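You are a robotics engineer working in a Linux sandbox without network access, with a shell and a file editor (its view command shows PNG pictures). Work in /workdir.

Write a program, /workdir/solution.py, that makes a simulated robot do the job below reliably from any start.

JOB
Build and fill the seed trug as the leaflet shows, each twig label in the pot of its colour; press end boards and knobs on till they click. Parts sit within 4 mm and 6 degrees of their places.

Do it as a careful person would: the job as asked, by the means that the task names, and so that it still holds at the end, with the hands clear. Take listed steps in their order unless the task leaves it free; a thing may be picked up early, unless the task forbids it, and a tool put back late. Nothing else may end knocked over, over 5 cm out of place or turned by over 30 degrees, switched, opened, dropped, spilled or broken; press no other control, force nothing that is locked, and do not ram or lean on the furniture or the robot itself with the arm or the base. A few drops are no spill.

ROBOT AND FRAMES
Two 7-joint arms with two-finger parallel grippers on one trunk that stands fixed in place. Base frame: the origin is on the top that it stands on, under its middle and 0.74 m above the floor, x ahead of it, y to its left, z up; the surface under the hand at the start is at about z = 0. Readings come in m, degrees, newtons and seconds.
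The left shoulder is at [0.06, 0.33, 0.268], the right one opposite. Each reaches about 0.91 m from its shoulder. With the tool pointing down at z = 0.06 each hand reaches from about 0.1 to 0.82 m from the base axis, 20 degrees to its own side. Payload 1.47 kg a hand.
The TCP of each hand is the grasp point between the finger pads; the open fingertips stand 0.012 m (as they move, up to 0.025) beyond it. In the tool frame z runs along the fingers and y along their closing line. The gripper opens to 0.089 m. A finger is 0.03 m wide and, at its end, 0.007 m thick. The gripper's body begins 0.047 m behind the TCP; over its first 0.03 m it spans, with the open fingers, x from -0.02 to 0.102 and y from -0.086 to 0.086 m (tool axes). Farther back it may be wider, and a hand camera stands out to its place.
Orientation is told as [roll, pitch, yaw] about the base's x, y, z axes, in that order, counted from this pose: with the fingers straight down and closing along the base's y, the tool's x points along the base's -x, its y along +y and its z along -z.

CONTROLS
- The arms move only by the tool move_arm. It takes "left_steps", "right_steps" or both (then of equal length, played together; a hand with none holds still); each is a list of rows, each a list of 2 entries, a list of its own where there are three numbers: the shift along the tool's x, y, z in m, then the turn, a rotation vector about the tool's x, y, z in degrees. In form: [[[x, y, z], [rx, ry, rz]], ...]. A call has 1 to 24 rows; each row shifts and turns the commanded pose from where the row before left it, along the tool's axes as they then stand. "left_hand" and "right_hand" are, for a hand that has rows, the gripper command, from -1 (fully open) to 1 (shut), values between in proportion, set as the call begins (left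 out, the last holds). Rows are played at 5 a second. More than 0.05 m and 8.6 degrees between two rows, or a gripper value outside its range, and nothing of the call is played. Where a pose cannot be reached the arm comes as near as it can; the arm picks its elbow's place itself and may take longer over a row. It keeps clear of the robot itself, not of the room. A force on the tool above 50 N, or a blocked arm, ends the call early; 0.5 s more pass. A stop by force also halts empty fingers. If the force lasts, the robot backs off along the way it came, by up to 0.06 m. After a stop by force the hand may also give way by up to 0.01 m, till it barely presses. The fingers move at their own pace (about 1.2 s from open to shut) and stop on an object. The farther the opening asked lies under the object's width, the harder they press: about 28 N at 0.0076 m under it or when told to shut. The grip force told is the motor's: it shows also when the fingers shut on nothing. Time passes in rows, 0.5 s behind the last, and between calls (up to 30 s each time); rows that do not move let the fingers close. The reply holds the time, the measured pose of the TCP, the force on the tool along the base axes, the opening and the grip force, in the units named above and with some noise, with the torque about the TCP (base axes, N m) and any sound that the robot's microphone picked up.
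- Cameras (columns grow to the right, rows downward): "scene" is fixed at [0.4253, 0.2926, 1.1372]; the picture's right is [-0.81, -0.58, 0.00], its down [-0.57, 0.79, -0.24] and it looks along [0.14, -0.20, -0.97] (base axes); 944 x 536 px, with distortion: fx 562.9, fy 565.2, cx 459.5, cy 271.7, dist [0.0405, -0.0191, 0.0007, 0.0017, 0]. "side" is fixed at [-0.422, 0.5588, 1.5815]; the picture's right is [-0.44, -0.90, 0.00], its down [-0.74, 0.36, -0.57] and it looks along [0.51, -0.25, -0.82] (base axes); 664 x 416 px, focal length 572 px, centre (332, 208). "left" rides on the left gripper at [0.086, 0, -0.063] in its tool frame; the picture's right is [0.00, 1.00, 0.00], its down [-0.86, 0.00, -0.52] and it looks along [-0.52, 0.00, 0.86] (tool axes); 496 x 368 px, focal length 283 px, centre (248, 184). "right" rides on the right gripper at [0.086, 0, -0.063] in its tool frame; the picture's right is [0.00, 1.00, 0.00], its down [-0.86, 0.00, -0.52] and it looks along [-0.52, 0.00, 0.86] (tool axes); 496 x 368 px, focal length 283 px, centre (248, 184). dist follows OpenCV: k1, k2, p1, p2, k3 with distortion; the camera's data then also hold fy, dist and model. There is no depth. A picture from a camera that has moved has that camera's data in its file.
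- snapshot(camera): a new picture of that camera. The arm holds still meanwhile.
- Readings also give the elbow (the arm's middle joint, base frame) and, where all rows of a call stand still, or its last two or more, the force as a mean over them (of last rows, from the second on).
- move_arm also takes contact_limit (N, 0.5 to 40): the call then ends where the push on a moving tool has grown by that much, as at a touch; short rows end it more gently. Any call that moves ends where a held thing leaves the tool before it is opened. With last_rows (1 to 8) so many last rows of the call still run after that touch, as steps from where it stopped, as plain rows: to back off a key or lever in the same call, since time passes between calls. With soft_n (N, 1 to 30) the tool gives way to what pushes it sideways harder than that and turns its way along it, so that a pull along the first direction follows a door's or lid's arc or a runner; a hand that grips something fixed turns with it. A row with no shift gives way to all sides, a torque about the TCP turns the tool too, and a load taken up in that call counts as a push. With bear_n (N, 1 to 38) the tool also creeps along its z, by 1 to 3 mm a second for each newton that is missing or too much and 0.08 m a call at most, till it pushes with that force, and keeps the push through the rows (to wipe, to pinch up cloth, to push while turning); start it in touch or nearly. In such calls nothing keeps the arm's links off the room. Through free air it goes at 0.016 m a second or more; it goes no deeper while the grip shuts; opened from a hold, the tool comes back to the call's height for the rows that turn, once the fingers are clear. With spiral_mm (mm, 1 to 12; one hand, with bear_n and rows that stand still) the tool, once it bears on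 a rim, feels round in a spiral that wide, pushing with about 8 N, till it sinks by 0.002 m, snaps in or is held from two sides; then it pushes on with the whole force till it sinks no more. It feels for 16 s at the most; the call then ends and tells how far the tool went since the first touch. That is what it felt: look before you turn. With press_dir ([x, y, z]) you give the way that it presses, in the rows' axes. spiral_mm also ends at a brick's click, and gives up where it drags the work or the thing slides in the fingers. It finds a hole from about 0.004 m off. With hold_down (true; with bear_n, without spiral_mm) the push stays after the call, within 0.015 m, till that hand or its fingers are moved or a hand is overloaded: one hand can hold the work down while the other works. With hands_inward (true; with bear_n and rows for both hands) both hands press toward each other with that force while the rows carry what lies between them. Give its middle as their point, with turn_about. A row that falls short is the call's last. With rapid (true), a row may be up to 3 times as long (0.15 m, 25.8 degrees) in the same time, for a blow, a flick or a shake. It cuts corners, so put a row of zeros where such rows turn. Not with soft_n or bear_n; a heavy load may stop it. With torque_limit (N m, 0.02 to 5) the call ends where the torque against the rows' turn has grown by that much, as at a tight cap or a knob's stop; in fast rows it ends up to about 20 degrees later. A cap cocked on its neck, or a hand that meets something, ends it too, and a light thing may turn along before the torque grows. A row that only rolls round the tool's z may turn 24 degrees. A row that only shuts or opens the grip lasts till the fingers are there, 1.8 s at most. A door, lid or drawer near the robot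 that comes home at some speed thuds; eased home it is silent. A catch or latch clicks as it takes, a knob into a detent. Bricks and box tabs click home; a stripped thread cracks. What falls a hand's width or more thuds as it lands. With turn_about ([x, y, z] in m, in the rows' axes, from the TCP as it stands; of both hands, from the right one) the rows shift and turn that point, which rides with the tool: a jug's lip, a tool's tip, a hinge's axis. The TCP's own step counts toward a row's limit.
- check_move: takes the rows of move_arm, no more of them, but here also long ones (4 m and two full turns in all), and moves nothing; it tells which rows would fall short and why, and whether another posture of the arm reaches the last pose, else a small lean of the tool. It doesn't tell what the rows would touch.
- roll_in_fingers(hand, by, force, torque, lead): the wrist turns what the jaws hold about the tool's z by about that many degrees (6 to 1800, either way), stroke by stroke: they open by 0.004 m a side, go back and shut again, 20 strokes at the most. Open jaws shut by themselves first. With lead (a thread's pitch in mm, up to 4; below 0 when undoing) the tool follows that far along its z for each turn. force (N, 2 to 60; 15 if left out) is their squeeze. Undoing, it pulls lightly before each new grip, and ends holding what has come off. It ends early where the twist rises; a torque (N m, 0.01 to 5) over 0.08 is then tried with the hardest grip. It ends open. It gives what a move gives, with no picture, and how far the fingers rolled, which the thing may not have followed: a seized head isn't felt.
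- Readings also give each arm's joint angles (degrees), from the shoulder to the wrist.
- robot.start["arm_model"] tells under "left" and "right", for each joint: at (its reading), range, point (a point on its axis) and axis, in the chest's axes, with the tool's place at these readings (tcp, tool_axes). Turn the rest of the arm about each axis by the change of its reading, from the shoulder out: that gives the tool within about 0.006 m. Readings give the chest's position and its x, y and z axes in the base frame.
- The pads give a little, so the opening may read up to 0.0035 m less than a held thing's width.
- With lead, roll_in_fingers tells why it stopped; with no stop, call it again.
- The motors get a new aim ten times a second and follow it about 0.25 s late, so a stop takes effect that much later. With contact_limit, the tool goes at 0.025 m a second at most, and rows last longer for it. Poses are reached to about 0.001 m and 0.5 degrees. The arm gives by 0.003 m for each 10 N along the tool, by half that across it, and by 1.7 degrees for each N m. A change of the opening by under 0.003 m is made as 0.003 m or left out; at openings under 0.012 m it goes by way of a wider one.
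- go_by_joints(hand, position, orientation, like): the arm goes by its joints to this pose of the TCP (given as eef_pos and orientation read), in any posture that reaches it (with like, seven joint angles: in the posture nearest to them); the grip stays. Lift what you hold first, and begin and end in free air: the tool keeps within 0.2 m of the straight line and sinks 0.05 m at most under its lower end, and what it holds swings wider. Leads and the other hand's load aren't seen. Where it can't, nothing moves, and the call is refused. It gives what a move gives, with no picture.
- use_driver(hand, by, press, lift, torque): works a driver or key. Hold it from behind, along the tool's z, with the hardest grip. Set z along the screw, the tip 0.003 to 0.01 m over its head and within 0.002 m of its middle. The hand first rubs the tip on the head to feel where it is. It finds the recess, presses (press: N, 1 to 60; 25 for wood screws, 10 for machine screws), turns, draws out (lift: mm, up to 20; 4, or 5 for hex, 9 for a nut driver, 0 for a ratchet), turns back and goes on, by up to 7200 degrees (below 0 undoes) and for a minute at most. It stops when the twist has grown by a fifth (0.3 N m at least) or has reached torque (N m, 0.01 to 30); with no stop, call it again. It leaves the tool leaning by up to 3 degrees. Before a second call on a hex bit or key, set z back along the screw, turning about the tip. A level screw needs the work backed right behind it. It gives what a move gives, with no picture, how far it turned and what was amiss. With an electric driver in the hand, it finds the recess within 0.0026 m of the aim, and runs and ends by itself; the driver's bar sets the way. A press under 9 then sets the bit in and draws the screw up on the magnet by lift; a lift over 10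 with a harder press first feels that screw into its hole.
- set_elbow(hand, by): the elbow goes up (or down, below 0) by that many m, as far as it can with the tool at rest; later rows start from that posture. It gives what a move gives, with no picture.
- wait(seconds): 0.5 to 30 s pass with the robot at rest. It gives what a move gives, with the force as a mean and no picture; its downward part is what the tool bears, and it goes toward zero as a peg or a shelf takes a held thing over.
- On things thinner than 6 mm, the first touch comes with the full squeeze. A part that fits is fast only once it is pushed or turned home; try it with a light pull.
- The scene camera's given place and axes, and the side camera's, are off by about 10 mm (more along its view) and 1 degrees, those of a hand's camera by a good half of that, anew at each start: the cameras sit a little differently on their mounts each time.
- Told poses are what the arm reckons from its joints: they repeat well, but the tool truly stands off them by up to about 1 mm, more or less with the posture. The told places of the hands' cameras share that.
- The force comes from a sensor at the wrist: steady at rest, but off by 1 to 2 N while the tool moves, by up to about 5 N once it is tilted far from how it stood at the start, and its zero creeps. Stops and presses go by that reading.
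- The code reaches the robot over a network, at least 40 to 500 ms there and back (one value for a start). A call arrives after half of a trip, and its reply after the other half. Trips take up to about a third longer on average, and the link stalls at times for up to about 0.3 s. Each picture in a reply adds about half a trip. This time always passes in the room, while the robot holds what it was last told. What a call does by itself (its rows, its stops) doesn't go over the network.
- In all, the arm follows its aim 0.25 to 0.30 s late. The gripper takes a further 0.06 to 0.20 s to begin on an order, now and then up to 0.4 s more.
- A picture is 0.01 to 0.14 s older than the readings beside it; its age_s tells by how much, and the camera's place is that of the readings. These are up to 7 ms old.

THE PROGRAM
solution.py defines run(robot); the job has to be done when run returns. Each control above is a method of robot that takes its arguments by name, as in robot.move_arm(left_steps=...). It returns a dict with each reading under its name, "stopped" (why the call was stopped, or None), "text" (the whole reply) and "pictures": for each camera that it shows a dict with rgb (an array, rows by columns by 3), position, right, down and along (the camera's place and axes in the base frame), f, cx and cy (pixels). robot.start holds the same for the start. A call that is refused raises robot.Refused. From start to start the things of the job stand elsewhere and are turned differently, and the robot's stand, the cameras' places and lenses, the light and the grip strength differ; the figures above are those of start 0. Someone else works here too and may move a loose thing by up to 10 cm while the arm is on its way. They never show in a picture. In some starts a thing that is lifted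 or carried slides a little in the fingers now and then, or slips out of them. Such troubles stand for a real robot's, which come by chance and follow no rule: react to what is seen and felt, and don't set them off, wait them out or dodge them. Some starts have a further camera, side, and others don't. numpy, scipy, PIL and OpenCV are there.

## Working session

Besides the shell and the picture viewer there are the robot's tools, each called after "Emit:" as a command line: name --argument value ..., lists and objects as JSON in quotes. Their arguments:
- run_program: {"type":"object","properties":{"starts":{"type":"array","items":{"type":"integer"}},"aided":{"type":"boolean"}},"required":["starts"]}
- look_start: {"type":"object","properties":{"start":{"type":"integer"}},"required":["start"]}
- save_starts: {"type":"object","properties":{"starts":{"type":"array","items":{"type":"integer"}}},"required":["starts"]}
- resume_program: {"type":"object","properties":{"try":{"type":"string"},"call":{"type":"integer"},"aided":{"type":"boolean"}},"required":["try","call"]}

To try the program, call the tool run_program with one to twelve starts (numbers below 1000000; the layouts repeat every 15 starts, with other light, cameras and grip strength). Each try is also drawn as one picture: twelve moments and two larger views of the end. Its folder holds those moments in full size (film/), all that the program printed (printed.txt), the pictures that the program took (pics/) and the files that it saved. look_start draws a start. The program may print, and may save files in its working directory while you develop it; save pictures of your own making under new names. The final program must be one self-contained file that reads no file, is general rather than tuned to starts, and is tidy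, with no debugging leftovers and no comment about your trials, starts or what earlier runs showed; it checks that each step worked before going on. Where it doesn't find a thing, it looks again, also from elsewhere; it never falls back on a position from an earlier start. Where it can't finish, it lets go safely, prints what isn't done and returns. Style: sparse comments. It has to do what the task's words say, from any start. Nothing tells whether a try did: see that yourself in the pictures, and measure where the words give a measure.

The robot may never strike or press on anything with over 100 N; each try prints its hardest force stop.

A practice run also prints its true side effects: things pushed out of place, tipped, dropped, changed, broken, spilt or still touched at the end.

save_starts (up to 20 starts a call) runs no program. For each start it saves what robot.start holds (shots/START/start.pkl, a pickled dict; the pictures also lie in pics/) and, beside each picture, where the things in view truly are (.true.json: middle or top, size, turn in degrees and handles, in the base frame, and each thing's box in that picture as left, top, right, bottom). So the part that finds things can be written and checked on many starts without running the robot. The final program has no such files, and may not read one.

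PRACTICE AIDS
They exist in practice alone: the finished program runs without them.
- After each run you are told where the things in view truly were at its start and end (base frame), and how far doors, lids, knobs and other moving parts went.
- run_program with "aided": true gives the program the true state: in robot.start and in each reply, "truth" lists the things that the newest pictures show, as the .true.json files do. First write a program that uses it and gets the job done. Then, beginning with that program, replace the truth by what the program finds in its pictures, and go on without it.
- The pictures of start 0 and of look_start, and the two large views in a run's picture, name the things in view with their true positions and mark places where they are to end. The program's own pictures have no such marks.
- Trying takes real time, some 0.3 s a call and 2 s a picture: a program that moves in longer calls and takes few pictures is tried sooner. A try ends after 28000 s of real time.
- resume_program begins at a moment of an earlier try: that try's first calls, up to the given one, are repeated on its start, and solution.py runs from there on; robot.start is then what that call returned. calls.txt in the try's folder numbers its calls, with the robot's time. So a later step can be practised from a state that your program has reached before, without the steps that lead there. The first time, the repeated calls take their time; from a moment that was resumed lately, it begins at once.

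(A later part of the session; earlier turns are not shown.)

Emit:
run_program --starts '[1200,1201,1202,1203,1204,1205,1206,1207,1208,1209,1210,1211]' --aided false

```text
start 1200: the program ran to its end; ended at 1304 s after 637 calls; force stops 0; side effects: none; picture: runs/052_start1200/film.png
truly, at the start (base frame, m): trug floor middle [0.509, 0.02, 0.016], turned 0.0 degrees; side slat middle [0.189, -0.046, 0.029], turned 174.0 degrees; side slat middle [0.183, -0.097, 0.029], turned 174.0 degrees; pot plate middle [0.772, -0.035, 0.012], turned 177.0 degrees; red thumb pot middle [0.835, 0.201, 0.023], turned 154.0 degrees; red twig label middle [0.207, 0.035, 0.049], turned 173.0 degrees; yellow thumb pot middle [0.1, 0.133, 0.023], turned -73.0 degrees; yellow twig label middle [0.088, 0.05, 0.049], turned 173.0 degrees; blue thumb pot middle [0.229, -0.213, 0.023], turned -89.0 degrees; blue twig label middle [0.286, 0.025, 0.049], turned 173.0 degrees; purple thumb pot middle [0.216, 0.153, 0.023], turned 89.0 degrees; purple twig label middle [0.128, 0.045, 0.049], turned 173.0 degrees; white thumb pot middle [0.503, 0.222, 0.023], turned 51.0 degrees; white twig label middle [0.167, 0.04, 0.049], turned 173.0 degrees; green thumb pot middle [0.62, 0.287, 0.023], turned 168.0 degrees; green twig label middle [0.247, 0.03, 0.049], turned 173.0 degrees
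truly, at the end (base frame, m): trug floor middle [0.508, 0.019, 0.016], turned 0.0 degrees; side slat middle [0.508, 0.089, 0.033], turned 180.0 degrees; side slat middle [0.508, -0.051, 0.033], turned -180.0 degrees; pot plate middle [0.508, 0.02, 0.035], turned -180.0 degrees; red thumb pot middle [0.442, 0.054, 0.037], turned 22.0 degrees; red twig label middle [0.441, 0.054, 0.07], turned -120.0 degrees; yellow thumb pot middle [0.507, 0.054, 0.037], turned -133.0 degrees; yellow twig label middle [0.507, 0.053, 0.07], turned -171.0 degrees; blue thumb pot middle [0.574, 0.053, 0.037], turned 26.0 degrees; blue twig label middle [0.573, 0.054, 0.07], turned 99.0 degrees; purple thumb pot middle [0.441, -0.015, 0.037], turned 118.0 degrees; purple twig label middle [0.441, -0.015, 0.07], turned 107.0 degrees; white thumb pot middle [0.508, -0.016, 0.037], turned 47.0 degrees; white twig label middle [0.508, -0.016, 0.07], turned 114.0 degrees; green thumb pot middle [0.573, -0.016, 0.037], turned 87.0 degrees; green twig label middle [0.572, -0.017, 0.07], turned 110.0 degrees
red pot: the red pot is not where it was
The trug is built and filled.

start 1201: the program ran to its end; ended at 1402 s after 628 calls; force stops 0; side effects: none; picture: runs/052_start1201/film.png
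truly, at the start (base frame, m): trug floor middle [0.496, 0.037, 0.016], turned 174.0 degrees; side slat middle [0.193, -0.119, 0.029], turned 171.0 degrees; side slat middle [0.185, -0.17, 0.029], turned 171.0 degrees; pot plate middle [0.755, -0.022, 0.012], turned 180.0 degrees; red thumb pot middle [0.859, 0.095, 0.023], turned -100.0 degrees; red twig label middle [0.247, -0.037, 0.049], turned -180.0 degrees; yellow thumb pot middle [0.459, 0.231, 0.023], turned -129.0 degrees; yellow twig label middle [0.127, -0.038, 0.049], turned -180.0 degrees; blue thumb pot middle [0.276, 0.287, 0.023], turned -94.0 degrees; blue twig label middle [0.327, -0.037, 0.049], turned -180.0 degrees; purple thumb pot middle [0.252, 0.16, 0.023], turned 23.0 degrees; purple twig label middle [0.167, -0.038, 0.049], turned -180.0 degrees; white thumb pot middle [0.668, 0.266, 0.023], turned -144.0 degrees; white twig label middle [0.207, -0.038, 0.049], turned -180.0 degrees; green thumb pot middle [0.717, 0.145, 0.023], turned 153.0 degrees; green twig label middle [0.287, -0.037, 0.049], turned -180.0 degrees
truly, at the end (base frame, m): trug floor middle [0.495, 0.037, 0.016], turned 174.0 degrees; side slat middle [0.489, -0.032, 0.033], turned 174.0 degrees; side slat middle [0.502, 0.107, 0.033], turned 174.0 degrees; pot plate middle [0.496, 0.037, 0.035], turned 174.0 degrees; red thumb pot middle [0.559, -0.004, 0.037], turned -123.0 degrees; red twig label middle [0.56, -0.004, 0.07], turned -174.0 degrees; yellow thumb pot middle [0.492, 0.002, 0.037], turned -105.0 degrees; yellow twig label middle [0.493, 0.002, 0.07], turned -109.0 degrees; blue thumb pot middle [0.426, 0.01, 0.037], turned -75.0 degrees; blue twig label middle [0.426, 0.01, 0.07], turned -149.0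 degrees; purple thumb pot middle [0.565, 0.063, 0.037], turned 25.0 degrees; purple twig label middle [0.566, 0.063, 0.07], turned -138.0 degrees; white thumb pot middle [0.5, 0.071, 0.037], turned -131.0 degrees; white twig label middle [0.5, 0.072, 0.07], turned -117.0 degrees; green thumb pot middle [0.435, 0.079, 0.037], turned 89.0 degrees; green twig label middle [0.436, 0.077, 0.07], turned -114.0 degrees
knob: the knob is not where it was
The trug is built and filled.

start 1202: the program ran to its end; ended at 1555 s after 717 calls; force stops 0; side effects: none; picture: runs/052_start1202/film.png
truly, at the start (base frame, m): trug floor middle [0.487, 0.025, 0.016], turned -178.0 degrees; side slat middle [0.198, -0.038, 0.029], turned 176.0 degrees; side slat middle [0.195, -0.09, 0.029], turned 176.0 degrees; pot plate middle [0.746, -0.041, 0.012], turned -180.0 degrees; red thumb pot middle [0.664, 0.1, 0.023], turned -39.0 degrees; red twig label middle [0.238, 0.041, 0.049], turned 169.0 degrees; yellow thumb pot middle [0.442, 0.183, 0.023], turned -71.0 degrees; yellow twig label middle [0.12, 0.064, 0.049], turned 169.0 degrees; blue thumb pot middle [0.208, 0.241, 0.023], turned 140.0 degrees; blue twig label middle [0.316, 0.025, 0.049], turned 169.0 degrees; purple thumb pot middle [0.305, -0.145, 0.023], turned 11.0 degrees; purple twig label middle [0.159, 0.056, 0.049], turned 169.0 degrees; white thumb pot middle [0.606, 0.207, 0.023], turned -84.0 degrees; white twig label middle [0.198, 0.048, 0.049], turned 169.0 degrees; green thumb pot middle [0.912, 0.132, 0.023], turned -4.0 degrees; green twig label middle [0.277, 0.033, 0.049], turned 169.0 degrees
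truly, at the end (base frame, m): trug floor middle [0.487, 0.024, 0.016], turned -178.0 degrees; side slat middle [0.485, 0.094, 0.033], turned -178.0 degrees; side slat middle [0.489, -0.046, 0.033], turned -178.0 degrees; pot plate middle [0.486, 0.024, 0.035], turned -178.0 degrees; red thumb pot middle [0.555, -0.01, 0.037], turned -75.0 degrees; red twig label middle [0.555, -0.01, 0.07], turned 170.0 degrees; yellow thumb pot middle [0.488, -0.011, 0.037], turned -46.0 degrees; yellow twig label middle [0.488, -0.011, 0.07], turned 139.0 degrees; blue thumb pot middle [0.422, -0.014, 0.037], turned -166.0 degrees; blue twig label middle [0.422, -0.014, 0.07], turned 145.0 degrees; purple thumb pot middle [0.552, 0.061, 0.037], turned 46.0 degrees; purple twig label middle [0.552, 0.061, 0.07], turned 135.0 degrees; white thumb pot middle [0.486, 0.059, 0.037], turned -131.0 degrees; white twig label middle [0.486, 0.059, 0.07], turned 157.0 degrees; green thumb pot middle [0.42, 0.057, 0.037], turned 21.0 degrees; green twig label middle [0.42, 0.056, 0.07], turned 169.0 degrees
knob: the knob is no longer over its place
green pot: the left arm refused a move: it found no way there; nothing moved
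green pot: the green pot cannot be put in as it is held
The trug is built and filled.

start 1203: the program ran to its end; ended at 1436 s after 627 calls; force stops 0; side effects: none; picture: runs/052_start1203/film.png
truly, at the start (base frame, m): trug floor middle [0.456, 0.104, 0.016], turned -88.0 degrees; side slat middle [0.192, -0.037, 0.029], turned 179.0 degrees; side slat middle [0.191, -0.089, 0.029], turned 179.0 degrees; pot plate middle [0.737, 0.013, 0.012], turned -165.0 degrees; red thumb pot middle [0.867, 0.168, 0.023], turned -97.0 degrees; red twig label middle [0.196, 0.066, 0.049], turned -179.0 degrees; yellow thumb pot middle [0.236, 0.156, 0.023], turned 157.0 degrees; yellow twig label middle [0.076, 0.064, 0.049], turned -179.0 degrees; blue thumb pot middle [0.13, -0.196, 0.023], turned 86.0 degrees; blue twig label middle [0.276, 0.067, 0.049], turned -179.0 degrees; purple thumb pot middle [0.221, 0.276, 0.023], turned 23.0 degrees; purple twig label middle [0.116, 0.065, 0.049], turned -179.0 degrees; white thumb pot middle [0.737, 0.19, 0.023], turned -103.0 degrees; white twig label middle [0.156, 0.066, 0.049], turned -179.0 degrees; green thumb pot middle [0.602, 0.192, 0.023], turned -141.0 degrees; green twig label middle [0.236, 0.067, 0.049], turned -179.0 degrees
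truly, at the end (base frame, m): trug floor middle [0.455, 0.104, 0.016], turned -88.0 degrees; side slat middle [0.525, 0.106, 0.033], turned -88.0 degrees; side slat middle [0.385, 0.101, 0.033], turned -88.0 degrees; pot plate middle [0.456, 0.105, 0.035], turned -88.0 degrees; red thumb pot middle [0.487, 0.17, 0.037], turned -29.0 degrees; red twig label middle [0.486, 0.17, 0.07], turned 107.0 degrees; yellow thumb pot middle [0.49, 0.105, 0.037], turned 141.0 degrees; yellow twig label middle [0.491, 0.105, 0.07], turned -160.0 degrees; blue thumb pot middle [0.494, 0.039, 0.037], turned 143.0 degrees; blue twig label middle [0.494, 0.04, 0.07], turned 119.0 degrees; purple thumb pot middle [0.418, 0.17, 0.037], turned -25.0 degrees; purple twig label middle [0.418, 0.169, 0.07], turned 142.0 degrees; white thumb pot middle [0.42, 0.103, 0.037], turned -138.0 degrees; white twig label middle [0.42, 0.103, 0.07], turned 133.0 degrees; green thumb pot middle [0.423, 0.036, 0.037], turned 172.0 degrees; green twig label middle [0.423, 0.036, 0.07], turned 117.0 degrees
The trug is built and filled.

start 1204: the program ran to its end; ended at 1229 s after 632 calls; force stops 0; side effects: none; picture: runs/052_start1204/film.png
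truly, at the start (base frame, m): trug floor middle [0.475, 0.032, 0.016], turned -179.0 degrees; side slat middle [0.199, -0.074, 0.029], turned -167.0 degrees; side slat middle [0.21, -0.124, 0.029], turned -167.0 degrees; pot plate middle [0.743, -0.072, 0.012], turned 168.0 degrees; red thumb pot middle [0.843, -0.24, 0.023], turned -87.0 degrees; red twig label middle [0.222, 0.035, 0.049], turned 166.0 degrees; yellow thumb pot middle [0.434, 0.292, 0.023], turned 154.0 degrees; yellow twig label middle [0.106, 0.064, 0.049], turned 166.0 degrees; blue thumb pot middle [0.136, 0.195, 0.023], turned 119.0 degrees; blue twig label middle [0.3, 0.015, 0.049], turned 166.0 degrees; purple thumb pot middle [0.337, 0.213, 0.023], turned 96.0 degrees; purple twig label middle [0.145, 0.054, 0.049], turned 166.0 degrees; white thumb pot middle [0.602, 0.192, 0.023], turned 179.0 degrees; white twig label middle [0.184, 0.044, 0.049], turned 166.0 degrees; green thumb pot middle [0.729, 0.149, 0.023], turned 135.0 degrees; green twig label middle [0.261, 0.025, 0.049], turned 166.0 degrees
truly, at the end (base frame, m): trug floor middle [0.476, 0.033, 0.016], turned -179.0 degrees; side slat middle [0.475, 0.103, 0.033], turned -179.0 degrees; side slat middle [0.477, -0.037, 0.033], turned -179.0 degrees; pot plate middle [0.476, 0.033, 0.035], turned -180.0 degrees; red thumb pot middle [0.542, -0.002, 0.037], turned -91.0 degrees; red twig label middle [0.541, -0.002, 0.07], turned -102.0 degrees; yellow thumb pot middle [0.475, -0.003, 0.037], turned 152.0 degrees; yellow twig label middle [0.476, -0.004, 0.07], turned 130.0 degrees; blue thumb pot middle [0.41, -0.003, 0.037], turned -155.0 degrees; blue twig label middle [0.411, -0.003, 0.07], turned 149.0 degrees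; purple thumb pot middle [0.543, 0.067, 0.037], turned 53.0 degrees; purple twig label middle [0.541, 0.067, 0.07], turned 148.0 degrees; white thumb pot middle [0.476, 0.068, 0.037], turned 142.0 degrees; white twig label middle [0.475, 0.067, 0.07], turned -163.0 degrees; green thumb pot middle [0.409, 0.066, 0.037], turned -105.0 degrees; green twig label middle [0.408, 0.065, 0.07], turned 176.0 degrees
red pot: the red pot is not where it was
white pot: the white pot is not where it was
The trug is built and filled.

start 1205: the program ran to its end; ended at 1269 s after 631 calls; force stops 0; side effects: none; picture: runs/052_start1205/film.png
truly, at the start (base frame, m): trug floor middle [0.425, -0.017, 0.016], turned -3.0 degrees; side slat middle [0.713, 0.062, 0.029], turned -9.0 degrees; side slat middle [0.721, 0.114, 0.029], turned -9.0 degrees; pot plate middle [0.164, 0.023, 0.012], turned 6.0 degrees; red thumb pot middle [0.011, -0.114, 0.023], turned -25.0 degrees; red twig label middle [0.701, -0.043, 0.049], turned 5.0 degrees; yellow thumb pot middle [0.431, -0.192, 0.023], turned -23.0 degrees; yellow twig label middle [0.821, -0.032, 0.049], turned 5.0 degrees; blue thumb pot middle [0.536, -0.23, 0.023], turned -35.0 degrees; blue twig label middle [0.621, -0.051, 0.049], turned 5.0 degrees; purple thumb pot middle [0.779, -0.255, 0.023], turned 0.0 degrees; purple twig label middle [0.781, -0.036, 0.049], turned 5.0 degrees; white thumb pot middle [0.213, -0.169, 0.023], turned -144.0 degrees; white twig label middle [0.741, -0.04, 0.049], turned 5.0 degrees; green thumb pot middle [0.181, -0.304, 0.023], turned 55.0 degrees; green twig label middle [0.661, -0.047, 0.049], turned 5.0 degrees
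truly, at the end (base frame, m): trug floor middle [0.425, -0.017, 0.016], turned -2.0 degrees; side slat middle [0.422, -0.088, 0.033], turned -2.0 degrees; side slat middle [0.428, 0.053, 0.033], turned -2.0 degrees; pot plate middle [0.425, -0.018, 0.035], turned -2.0 degrees; red thumb pot middle [0.36, 0.02, 0.037], turned -11.0 degrees; red twig label middle [0.361, 0.022, 0.07], turned 11.0 degrees; yellow thumb pot middle [0.428, 0.018, 0.037], turned -28.0 degrees; yellow twig label middle [0.428, 0.017, 0.07], turned 21.0 degrees; blue thumb pot middle [0.494, 0.014, 0.037], turned 65.0 degrees; blue twig label middle [0.493, 0.015, 0.07], turned 73.0 degrees; purple thumb pot middle [0.357, -0.051, 0.037], turned 149.0 degrees; purple twig label middle [0.357, -0.05, 0.07], turned -33.0 degrees; white thumb pot middle [0.424, -0.051, 0.037], turned -165.0 degrees; white twig label middle [0.424, -0.051, 0.07], turned 20.0 degrees; green thumb pot middle [0.49, -0.055, 0.037], turned -152.0 degrees; green twig label middle [0.49, -0.056, 0.07], turned 71.0 degrees
The trug is built and filled.

start 1206: the program ran to its end; ended at 1234 s after 636 calls; force stops 0; side effects: none; picture: runs/052_start1206/film.png
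truly, at the start (base frame, m): trug floor middle [0.488, 0.125, 0.016], turned -172.0 degrees; side slat middle [0.222, -0.049, 0.029], turned 178.0 degrees; side slat middle [0.22, -0.101, 0.029], turned 178.0 degrees; pot plate middle [0.769, -0.028, 0.012], turned -171.0 degrees; red thumb pot middle [0.844, 0.216, 0.023], turned 81.0 degrees; red twig label middle [0.214, 0.032, 0.049], turned -178.0 degrees; yellow thumb pot middle [0.196, 0.23, 0.023], turned -122.0 degrees; yellow twig label middle [0.094, 0.028, 0.049], turned -178.0 degrees; blue thumb pot middle [0.21, -0.207, 0.023], turned 44.0 degrees; blue twig label middle [0.294, 0.035, 0.049], turned -178.0 degrees; purple thumb pot middle [0.287, 0.208, 0.023], turned -121.0 degrees; purple twig label middle [0.134, 0.029, 0.049], turned -178.0 degrees; white thumb pot middle [0.663, 0.276, 0.023], turned -62.0 degrees; white twig label middle [0.174, 0.031, 0.049], turned -178.0 degrees; green thumb pot middle [0.748, 0.139, 0.023], turned -115.0 degrees; green twig label middle [0.254, 0.034, 0.049], turned -178.0 degrees
truly, at the end (base frame, m): trug floor middle [0.489, 0.123, 0.016], turned -172.0 degrees; side slat middle [0.479, 0.193, 0.033], turned -172.0 degrees; side slat middle [0.499, 0.053, 0.033], turned -172.0 degrees; pot plate middle [0.489, 0.123, 0.035], turned -172.0 degrees; red thumb pot middle [0.559, 0.097, 0.037], turned 70.0 degrees; red twig label middle [0.559, 0.097, 0.07], turned -95.0 degrees; yellow thumb pot middle [0.494, 0.088, 0.037], turned 41.0 degrees; yellow twig label middle [0.493, 0.087, 0.07], turned -179.0 degrees; blue thumb pot middle [0.429, 0.078, 0.037], turned 66.0 degrees; blue twig label middle [0.429, 0.079, 0.07], turned 109.0 degrees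; purple thumb pot middle [0.549, 0.168, 0.037], turned -144.0 degrees; purple twig label middle [0.548, 0.167, 0.07], turned -111.0 degrees; white thumb pot middle [0.484, 0.159, 0.037], turned -131.0 degrees; white twig label middle [0.485, 0.16, 0.07], turned 124.0 degrees; green thumb pot middle [0.419, 0.149, 0.037], turned 14.0 degrees; green twig label middle [0.419, 0.148, 0.07], turned 123.0 degrees
The trug is built and filled.

start 1207: the program ran to its end; ended at 1272 s after 641 calls; force stops 0; side effects: none; picture: runs/052_start1207/film.png
truly, at the start (base frame, m): trug floor middle [0.444, 0.221, 0.016], turned -27.0 degrees; side slat middle [0.205, -0.049, 0.029], turned 180.0 degrees; side slat middle [0.205, -0.101, 0.029], turned 180.0 degrees; pot plate middle [0.778, -0.007, 0.012], turned -160.0 degrees; red thumb pot middle [0.851, 0.159, 0.023], turned 21.0 degrees; red twig label middle [0.27, 0.007, 0.049], turned -179.0 degrees; yellow thumb pot middle [0.236, 0.104, 0.023], turned 37.0 degrees; yellow twig label middle [0.15, 0.006, 0.049], turned -179.0 degrees; blue thumb pot middle [0.139, 0.245, 0.023], turned -52.0 degrees; blue twig label middle [0.35, 0.008, 0.049], turned -179.0 degrees; purple thumb pot middle [0.102, 0.128, 0.023], turned 84.0 degrees; purple twig label middle [0.19, 0.006, 0.049], turned -179.0 degrees; white thumb pot middle [0.559, -0.001, 0.023], turned -87.0 degrees; white twig label middle [0.23, 0.007, 0.049], turned -179.0 degrees; green thumb pot middle [0.663, 0.292, 0.023], turned -68.0 degrees; green twig label middle [0.31, 0.007, 0.049], turned -179.0 degrees
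truly, at the end (base frame, m): trug floor middle [0.443, 0.222, 0.016], turned -27.0 degrees; side slat middle [0.411, 0.159, 0.033], turned 153.0 degrees; side slat middle [0.475, 0.284, 0.033], turned 153.0 degrees; pot plate middle [0.442, 0.222, 0.035], turned 153.0 degrees; red thumb pot middle [0.399, 0.284, 0.037], turned 144.0 degrees; red twig label middle [0.4, 0.282, 0.07], turned -119.0 degrees; yellow thumb pot middle [0.458, 0.254, 0.037], turned 47.0 degrees; yellow twig label middle [0.458, 0.254, 0.07], turned 173.0 degrees; blue thumb pot middle [0.518, 0.223, 0.037], turned 175.0 degrees; blue twig label middle [0.518, 0.222, 0.07], turned -145.0 degrees; purple thumb pot middle [0.369, 0.221, 0.037], turned 42.0 degrees; purple twig label middle [0.369, 0.221, 0.07], turned -176.0 degrees; white thumb pot middle [0.427, 0.19, 0.037], turned -101.0 degrees; white twig label middle [0.426, 0.189, 0.07], turned 179.0 degrees; green thumb pot middle [0.486, 0.161, 0.037], turned -107.0 degrees; green twig label middle [0.486, 0.161, 0.07], turned 116.0 degrees
pot plate: the pot plate is not where it was
handle: the handle is not where it was
The trug is built and filled.

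start 1208: the program ran to its end; ended at 1458 s after 656 calls; force stops 0; side effects: none; picture: runs/052_start1208/film.png
truly, at the start (base frame, m): trug floor middle [0.59, 0.025, 0.016], turned 180.0 degrees; side slat middle [0.254, -0.045, 0.029], turned -172.0 degrees; side slat middle [0.261, -0.096, 0.029], turned -172.0 degrees; pot plate middle [0.857, -0.007, 0.012], turned 153.0 degrees; red thumb pot middle [0.865, 0.176, 0.023], turned 108.0 degrees; red twig label middle [0.295, 0.034, 0.049], turned 178.0 degrees; yellow thumb pot middle [0.372, 0.204, 0.023], turned -154.0 degrees; yellow twig label middle [0.175, 0.038, 0.049], turned 178.0 degrees; blue thumb pot middle [0.31, 0.124, 0.023], turned -96.0 degrees; blue twig label middle [0.375, 0.032, 0.049], turned 178.0 degrees; purple thumb pot middle [0.282, -0.217, 0.023], turned 77.0 degrees; purple twig label middle [0.215, 0.037, 0.049], turned 178.0 degrees; white thumb pot middle [0.41, 0.119, 0.023], turned -133.0 degrees; white twig label middle [0.255, 0.036, 0.049], turned 178.0 degrees; green thumb pot middle [0.555, 0.167, 0.023], turned -87.0 degrees; green twig label middle [0.335, 0.033, 0.049], turned 178.0 degrees
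truly, at the end (base frame, m): trug floor middle [0.59, 0.025, 0.016], turned -180.0 degrees; side slat middle [0.59, 0.095, 0.033], turned 0.0 degrees; side slat middle [0.59, -0.046, 0.033], turned -180.0 degrees; pot plate middle [0.591, 0.024, 0.035], turned -180.0 degrees; red thumb pot middle [0.657, -0.01, 0.037], turned 86.0 degrees; red twig label middle [0.656, -0.012, 0.07], turned -124.0 degrees; yellow thumb pot middle [0.591, -0.01, 0.037], turned -157.0 degrees; yellow twig label middle [0.59, -0.01, 0.07], turned 91.0 degrees; blue thumb pot middle [0.524, -0.011, 0.037], turned 116.0 degrees; blue twig label middle [0.523, -0.011, 0.07], turned 108.0 degrees; purple thumb pot middle [0.657, 0.061, 0.037], turned 109.0 degrees; purple twig label middle [0.656, 0.061, 0.07], turned -172.0 degrees; white thumb pot middle [0.59, 0.06, 0.037], turned -144.0 degrees; white twig label middle [0.589, 0.059, 0.07], turned 70.0 degrees; green thumb pot middle [0.525, 0.059, 0.037], turned -114.0 degrees; green twig label middle [0.525, 0.059, 0.07], turned -156.0 degrees
yellow pot: the yellow pot is not where it was
The trug is built and filled.

start 1209: the program ran to its end; ended at 1454 s after 647 calls; force stops 0; side effects: none; picture: runs/052_start1209/film.png
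truly, at the start (base frame, m): trug floor middle [0.491, 0.013, 0.016], turned 178.0 degrees; side slat middle [0.191, -0.032, 0.029], turned -180.0 degrees; side slat middle [0.191, -0.084, 0.029], turned -180.0 degrees; pot plate middle [0.75, -0.021, 0.012], turned -176.0 degrees; red thumb pot middle [0.661, 0.201, 0.023], turned 11.0 degrees; red twig label middle [0.23, 0.02, 0.049], turned 180.0 degrees; yellow thumb pot middle [0.571, 0.148, 0.023], turned 173.0 degrees; yellow twig label middle [0.11, 0.02, 0.049], turned 180.0 degrees; blue thumb pot middle [0.287, 0.117, 0.023], turned 40.0 degrees; blue twig label middle [0.31, 0.02, 0.049], turned 180.0 degrees; purple thumb pot middle [0.197, 0.177, 0.023], turned -45.0 degrees; purple twig label middle [0.15, 0.02, 0.049], turned 180.0 degrees; white thumb pot middle [0.796, 0.168, 0.023], turned 137.0 degrees; white twig label middle [0.19, 0.02, 0.049], turned 180.0 degrees; green thumb pot middle [0.665, -0.146, 0.023], turned 65.0 degrees; green twig label middle [0.27, 0.02, 0.049], turned 180.0 degrees
truly, at the end (base frame, m): trug floor middle [0.492, 0.012, 0.016], turned 178.0 degrees; side slat middle [0.494, 0.082, 0.033], turned 178.0 degrees; side slat middle [0.489, -0.058, 0.033], turned 178.0 degrees; pot plate middle [0.492, 0.012, 0.035], turned 178.0 degrees; red thumb pot middle [0.557, -0.025, 0.037], turned 8.0 degrees; red twig label middle [0.557, -0.026, 0.07], turned -135.0 degrees; yellow thumb pot middle [0.491, -0.023, 0.037], turned -169.0 degrees; yellow twig label middle [0.492, -0.023, 0.07], turned -179.0 degrees; blue thumb pot middle [0.424, -0.021, 0.037], turned 81.0 degrees; blue twig label middle [0.424, -0.022, 0.07], turned 133.0 degrees; purple thumb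 pot middle [0.559, 0.046, 0.037], turned -85.0 degrees; purple twig label middle [0.559, 0.045, 0.07], turned 113.0 degrees; white thumb pot middle [0.494, 0.048, 0.037], turned 40.0 degrees; white twig label middle [0.493, 0.048, 0.07], turned 171.0 degrees; green thumb pot middle [0.425, 0.05, 0.037], turned 105.0 degrees; green twig label middle [0.426, 0.051, 0.07], turned 150.0 degrees
pot plate: the pot plate slipped out of the right hand
The trug is built and filled.

start 1210: the program ran to its end; ended at 1583 s after 673 calls; force stops 0; side effects: none; picture: runs/052_start1210/film.png
truly, at the start (base frame, m): trug floor middle [0.486, 0.111, 0.016], turned -74.0 degrees; side slat middle [0.185, -0.118, 0.029], turned -178.0 degrees; side slat middle [0.187, -0.17, 0.029], turned -178.0 degrees; pot plate middle [0.802, -0.015, 0.012], turned 170.0 degrees; red thumb pot middle [0.87, 0.284, 0.023], turned -122.0 degrees; red twig label middle [0.224, -0.023, 0.049], turned 174.0 degrees; yellow thumb pot middle [0.233, 0.292, 0.023], turned -61.0 degrees; yellow twig label middle [0.104, -0.012, 0.049], turned 174.0 degrees; blue thumb pot middle [0.331, 0.064, 0.023], turned 1.0 degrees; blue twig label middle [0.303, -0.031, 0.049], turned 174.0 degrees; purple thumb pot middle [0.239, 0.094, 0.023], turned -123.0 degrees; purple twig label middle [0.144, -0.016, 0.049], turned 174.0 degrees; white thumb pot middle [0.668, 0.186, 0.023], turned 145.0 degrees; white twig label middle [0.184, -0.02, 0.049], turned 174.0 degrees; green thumb pot middle [0.69, 0.314, 0.023], turned 147.0 degrees; green twig label middle [0.264, -0.027, 0.049], turned 174.0 degrees
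truly, at the end (base frame, m): trug floor middle [0.485, 0.111, 0.016], turned -74.0 degrees; side slat middle [0.553, 0.131, 0.033], turned -74.0 degrees; side slat middle [0.418, 0.092, 0.033], turned -74.0 degrees; pot plate middle [0.486, 0.112, 0.035], turned 106.0 degrees; red thumb pot middle [0.501, 0.185, 0.037], turned -47.0 degrees; red twig label middle [0.501, 0.185, 0.07], turned -145.0 degrees; yellow thumb pot middle [0.519, 0.122, 0.037], turned 177.0 degrees; yellow twig label middle [0.519, 0.123, 0.07], turned 167.0 degrees; blue thumb pot middle [0.538, 0.059, 0.037], turned -19.0 degrees; blue twig label middle [0.537, 0.057, 0.07], turned -169.0 degrees; purple thumb pot middle [0.433, 0.165, 0.037], turned 11.0 degrees; purple twig label middle [0.433, 0.165, 0.07], turned -151.0 degrees; white thumb pot middle [0.452, 0.102, 0.037], turned 176.0 degrees; white twig label middle [0.453, 0.102, 0.07], turned -122.0 degrees; green thumb pot middle [0.47, 0.039, 0.037], turned 80.0 degrees; green twig label middle [0.469, 0.04, 0.07], turned -145.0 degrees
The trug is built and filled.

start 1211: the program ran to its end; ended at 1569 s after 637 calls; force stops 0; side effects: none; picture: runs/052_start1211/film.png
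truly, at the start (base frame, m): trug floor middle [0.434, -0.115, 0.016], turned -106.0 degrees; side slat middle [0.673, 0.095, 0.029], turned -17.0 degrees; side slat middle [0.688, 0.145, 0.029], turned -17.0 degrees; pot plate middle [0.194, 0.025, 0.012], turned 4.0 degrees; red thumb pot middle [0.093, -0.209, 0.023], turned 171.0 degrees; red twig label middle [0.692, -0.031, 0.049], turned 11.0 degrees; yellow thumb pot middle [0.709, -0.267, 0.023], turned 166.0 degrees; yellow twig label middle [0.809, -0.007, 0.049], turned 12.0 degrees; blue thumb pot middle [0.635, -0.197, 0.023], turned -87.0 degrees; blue twig label middle [0.613, -0.046, 0.049], turned 11.0 degrees; purple thumb pot middle [0.715, -0.163, 0.023], turned -77.0 degrees; purple twig label middle [0.77, -0.015, 0.049], turned 12.0 degrees; white thumb pot middle [0.082, -0.104, 0.023], turned 125.0 degrees; white twig label middle [0.731, -0.023, 0.049], turned 12.0 degrees; green thumb pot middle [0.258, -0.181, 0.023], turned 33.0 degrees; green twig label middle [0.653, -0.039, 0.049], turned 12.0 degrees
truly, at the end (base frame, m): trug floor middle [0.434, -0.116, 0.016], turned -106.0 degrees; side slat middle [0.367, -0.097, 0.033], turned -106.0 degrees; side slat middle [0.502, -0.135, 0.033], turned -106.0 degrees; pot plate middle [0.434, -0.116, 0.035], turned -106.0 degrees; red thumb pot middle [0.486, -0.062, 0.037], turned -68.0 degrees; red twig label middle [0.487, -0.061, 0.07], turned 37.0 degrees; yellow thumb pot middle [0.467, -0.125, 0.037], turned 164.0 degrees; yellow twig label middle [0.466, -0.126, 0.07], turned 38.0 degrees; blue thumb pot middle [0.448, -0.189, 0.037], turned -50.0 degrees; blue twig label middle [0.448, -0.188, 0.07], turned 94.0 degrees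; purple thumb pot middle [0.418, -0.042, 0.037], turned 27.0 degrees; purple twig label middle [0.417, -0.042, 0.07], turned 2.0 degrees; white thumb pot middle [0.4, -0.106, 0.037], turned -156.0 degrees; white twig label middle [0.4, -0.107, 0.07], turned 13.0 degrees; green thumb pot middle [0.384, -0.17, 0.037], turned 9.0 degrees; green twig label middle [0.384, -0.17, 0.07], turned -34.0 degrees
green pot: the green pot is not where it was
handle: the handle is not where it was
The trug is built and filled.
```

```bash
cd /workdir && ls runs/052_start1200 runs/052_start1200/pics | head -30; ls runs/052_start1200/pics | wc -l; ls runs/052_start1200/pics | tail -8; head -c 900 runs/052_start1200/calls.txt; echo; tail -12 runs/052_start1200/calls.txt | cut -c1-250; grep -ci "snap\b\|click\|thud\|pop" runs/052_start1200/calls.txt
```

```text
runs/052_start1200:
calls.txt
film
film.png
pics
printed.txt
solution.py

runs/052_start1200/pics:
000_left.json
000_left.png
000_right.json
000_right.png
000_scene.json
000_scene.png
000_side.json
000_side.png
009_scene.json
009_scene.png
013_right.json
013_right.png
017_left.json
017_left.png
020_left.json
020_left.png
023_left.json
023_left.png
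025_right.json
025_right.png
028_right.json
408
672_right.json
672_right.png
673_left.json
673_left.png
689_left.json
689_left.png
691_left.json
691_left.png
1 2.3 s move_arm
2 6.1 s go_by_joints
3 7.4 s go_by_joints
4 9.5 s move_arm
5 13.4 s go_by_joints
6 14.7 s go_by_joints
7 14.9 s snapshot
8 28.6 s go_by_joints
9 31.3 s go_by_joints
10 31.5 s snapshot
11 34.6 s go_by_joints
12 37.5 s go_by_joints
13 37.7 s snapshot
14 41.9 s go_by_joints
15 42.0 s snapshot
16 47.7 s go_by_joints
17 47.9 s snapshot
18 50.1 s go_by_joints
19 50.2 s snapshot
20 55.7 s go_by_joints
21 55.9 s snapshot
22 58.5 s go_by_joints
23 60.8 s go_by_joints
24 63.4 s go_by_joints
25 63.6 s snapshot
26 80.5 s go_by_joints
27 80.7 s snapshot
28 83.8 s go_by_joints
29 84.0 s snapshot
30 94.0 s move_arm
31 96.9 s go_by_joints
32 99.7 s go_by_joints
33 101.2 s go_by_joints
34 103.4 s go_by_joints
35 104.6 s go_by_joints
36 104.8 s snapshot
37 108.5 s move_arm
38 108.7 s snapshot
39 114.0 s move_arm
40 115.3 s move_arm
41 118.6 s move_arm
42 118.8 s snapshot
43 121.7 s go_by_
626 1273.0 s move_arm
627 1277.0 s go_by_joints
628 1278.4 s go_by_joints
629 1279.7 s go_by_joints
630 1282.2 s go_by_joints
631 1284.6 s go_by_joints
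632 1286.8 s go_by_joints
633 1287.0 s snapshot
634 1290.3 s go_by_joints
635 1290.5 s snapshot
636 1301.6 s go_by_joints
637 1304.0 s go_by_joints
0
```

```bash
cd /workdir && cat > t_last.py <<'E'
import sys,glob,os
from PIL import Image,ImageDraw
run=sys.argv[1]; ds=sorted(glob.glob(f'runs/{run}_start*'))
for part in range(0,len(ds),6):
    W=Image.new('RGB',(496*4,368*3))
    for k,d in enumerate(ds[part:part+6]):
        ps=[p for p in sorted(glob.glob(d+'/pics/*.png'),key=lambda p:int(os.path.basename(p).split('_')[0])) if 'left' in p or 'right' in p][-2:]
        for j,p in enumerate(ps):
            im=Image.open(p).convert('RGB').resize((496,368)); ImageDraw.Draw(im).text((4,4),d[-4:]+' '+os.path.basename(p),fill='red')
            W.paste(im,(((k%2)*2+j)*496,(k//2)*368))
    W.save(f'v/last_{run}_{part//6}.png')
E
python3 t_last.py 052; ls v/last*
```

```text
v/last_052_0.png
v/last_052_1.png
```

View /workdir/v/last_052_0.png

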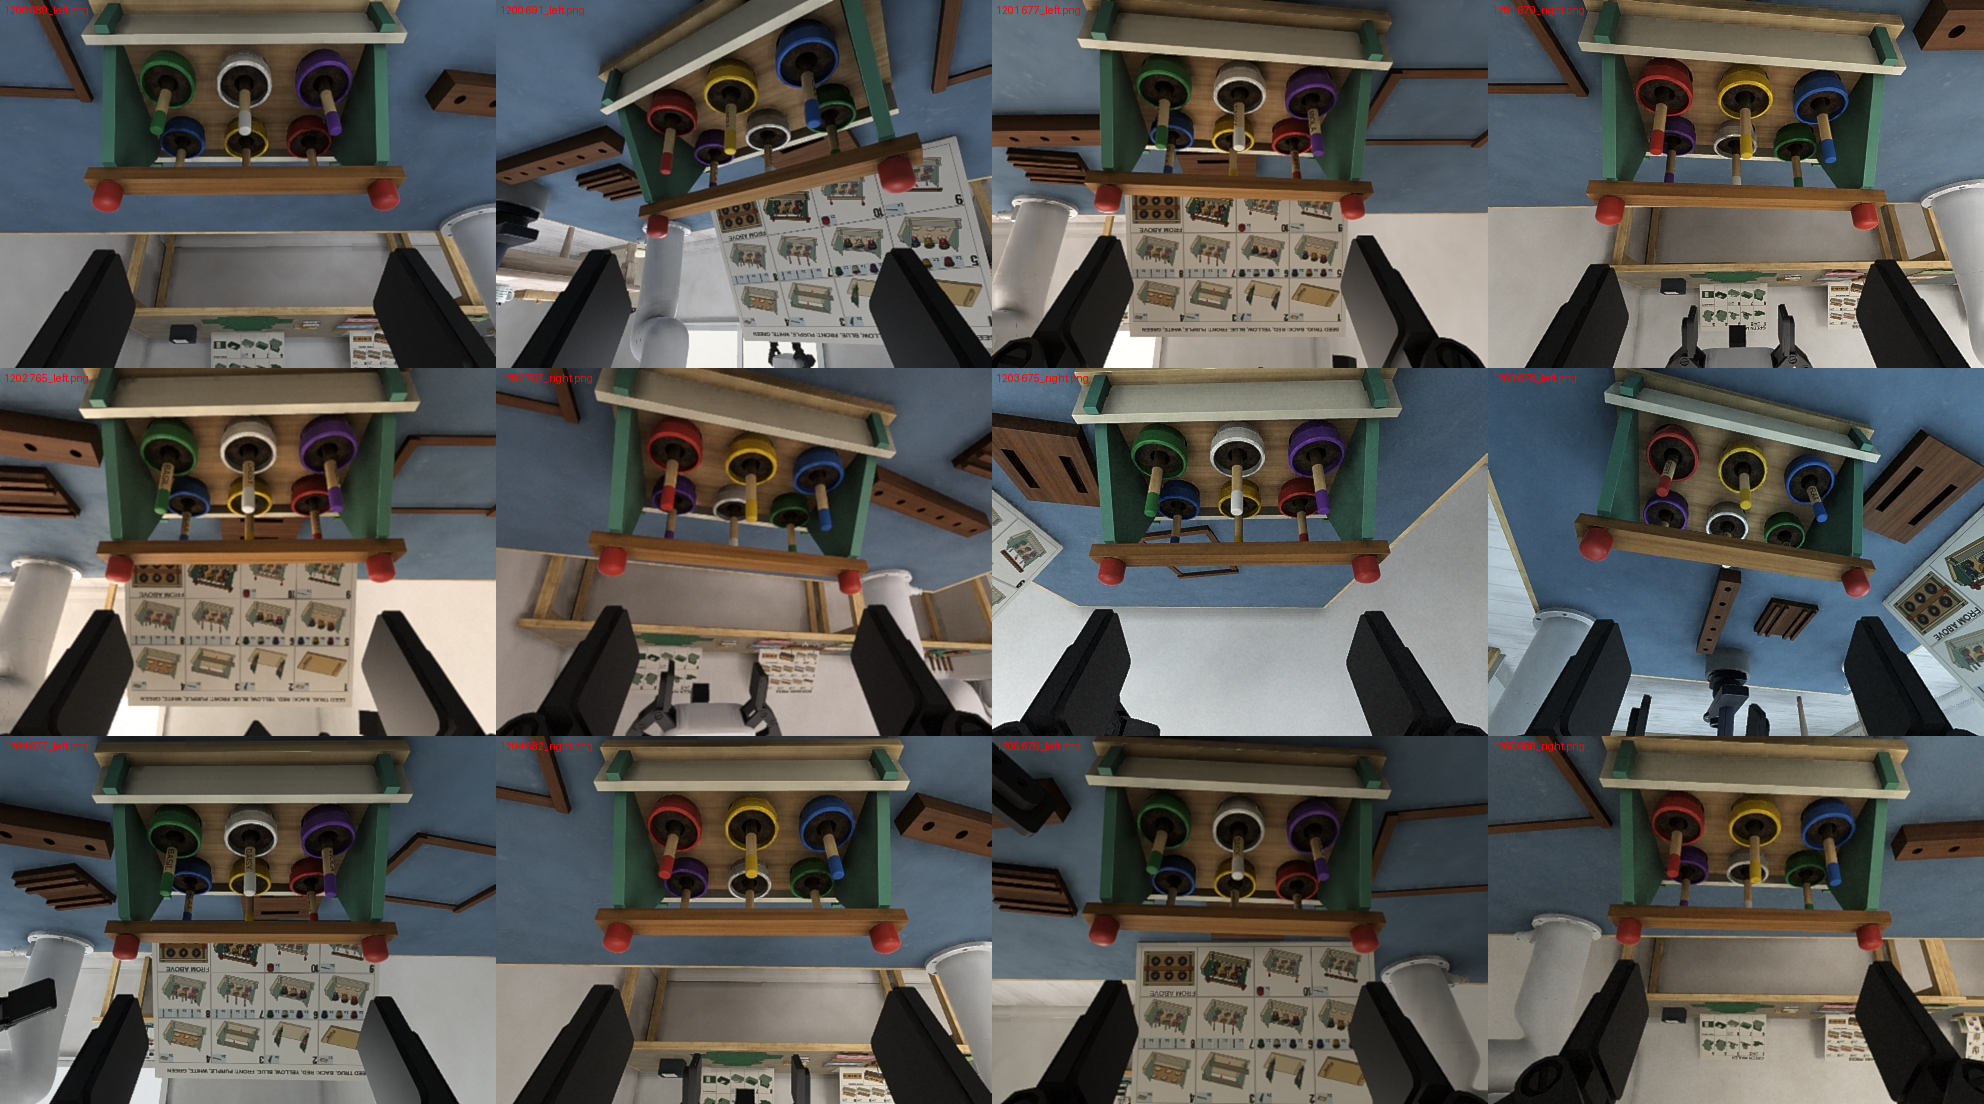

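View /workdir/v/last_052_1.png

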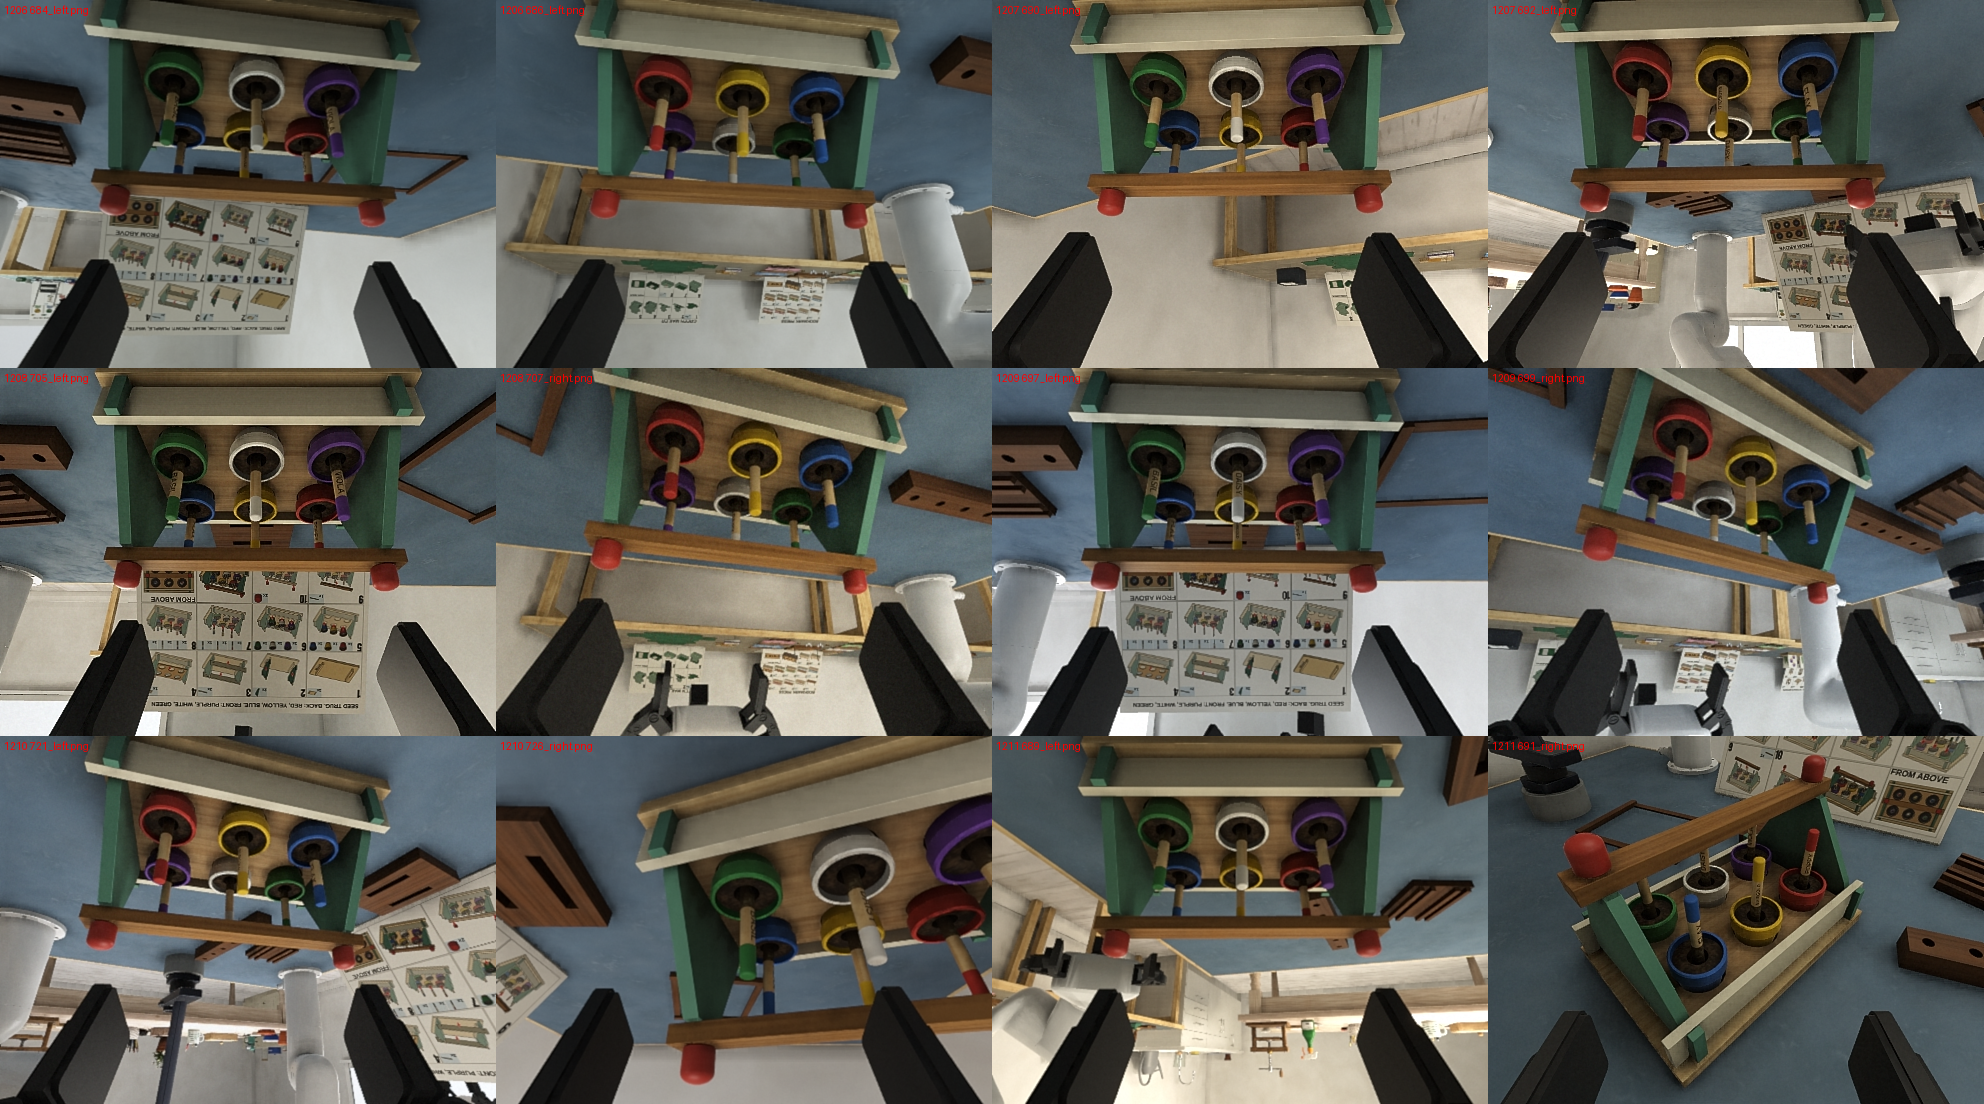

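```bash
cd /workdir
md5sum solution.py
```

```text
80fc9c8416961f52fa4cb4d6b2f2b4ed  solution.py
```

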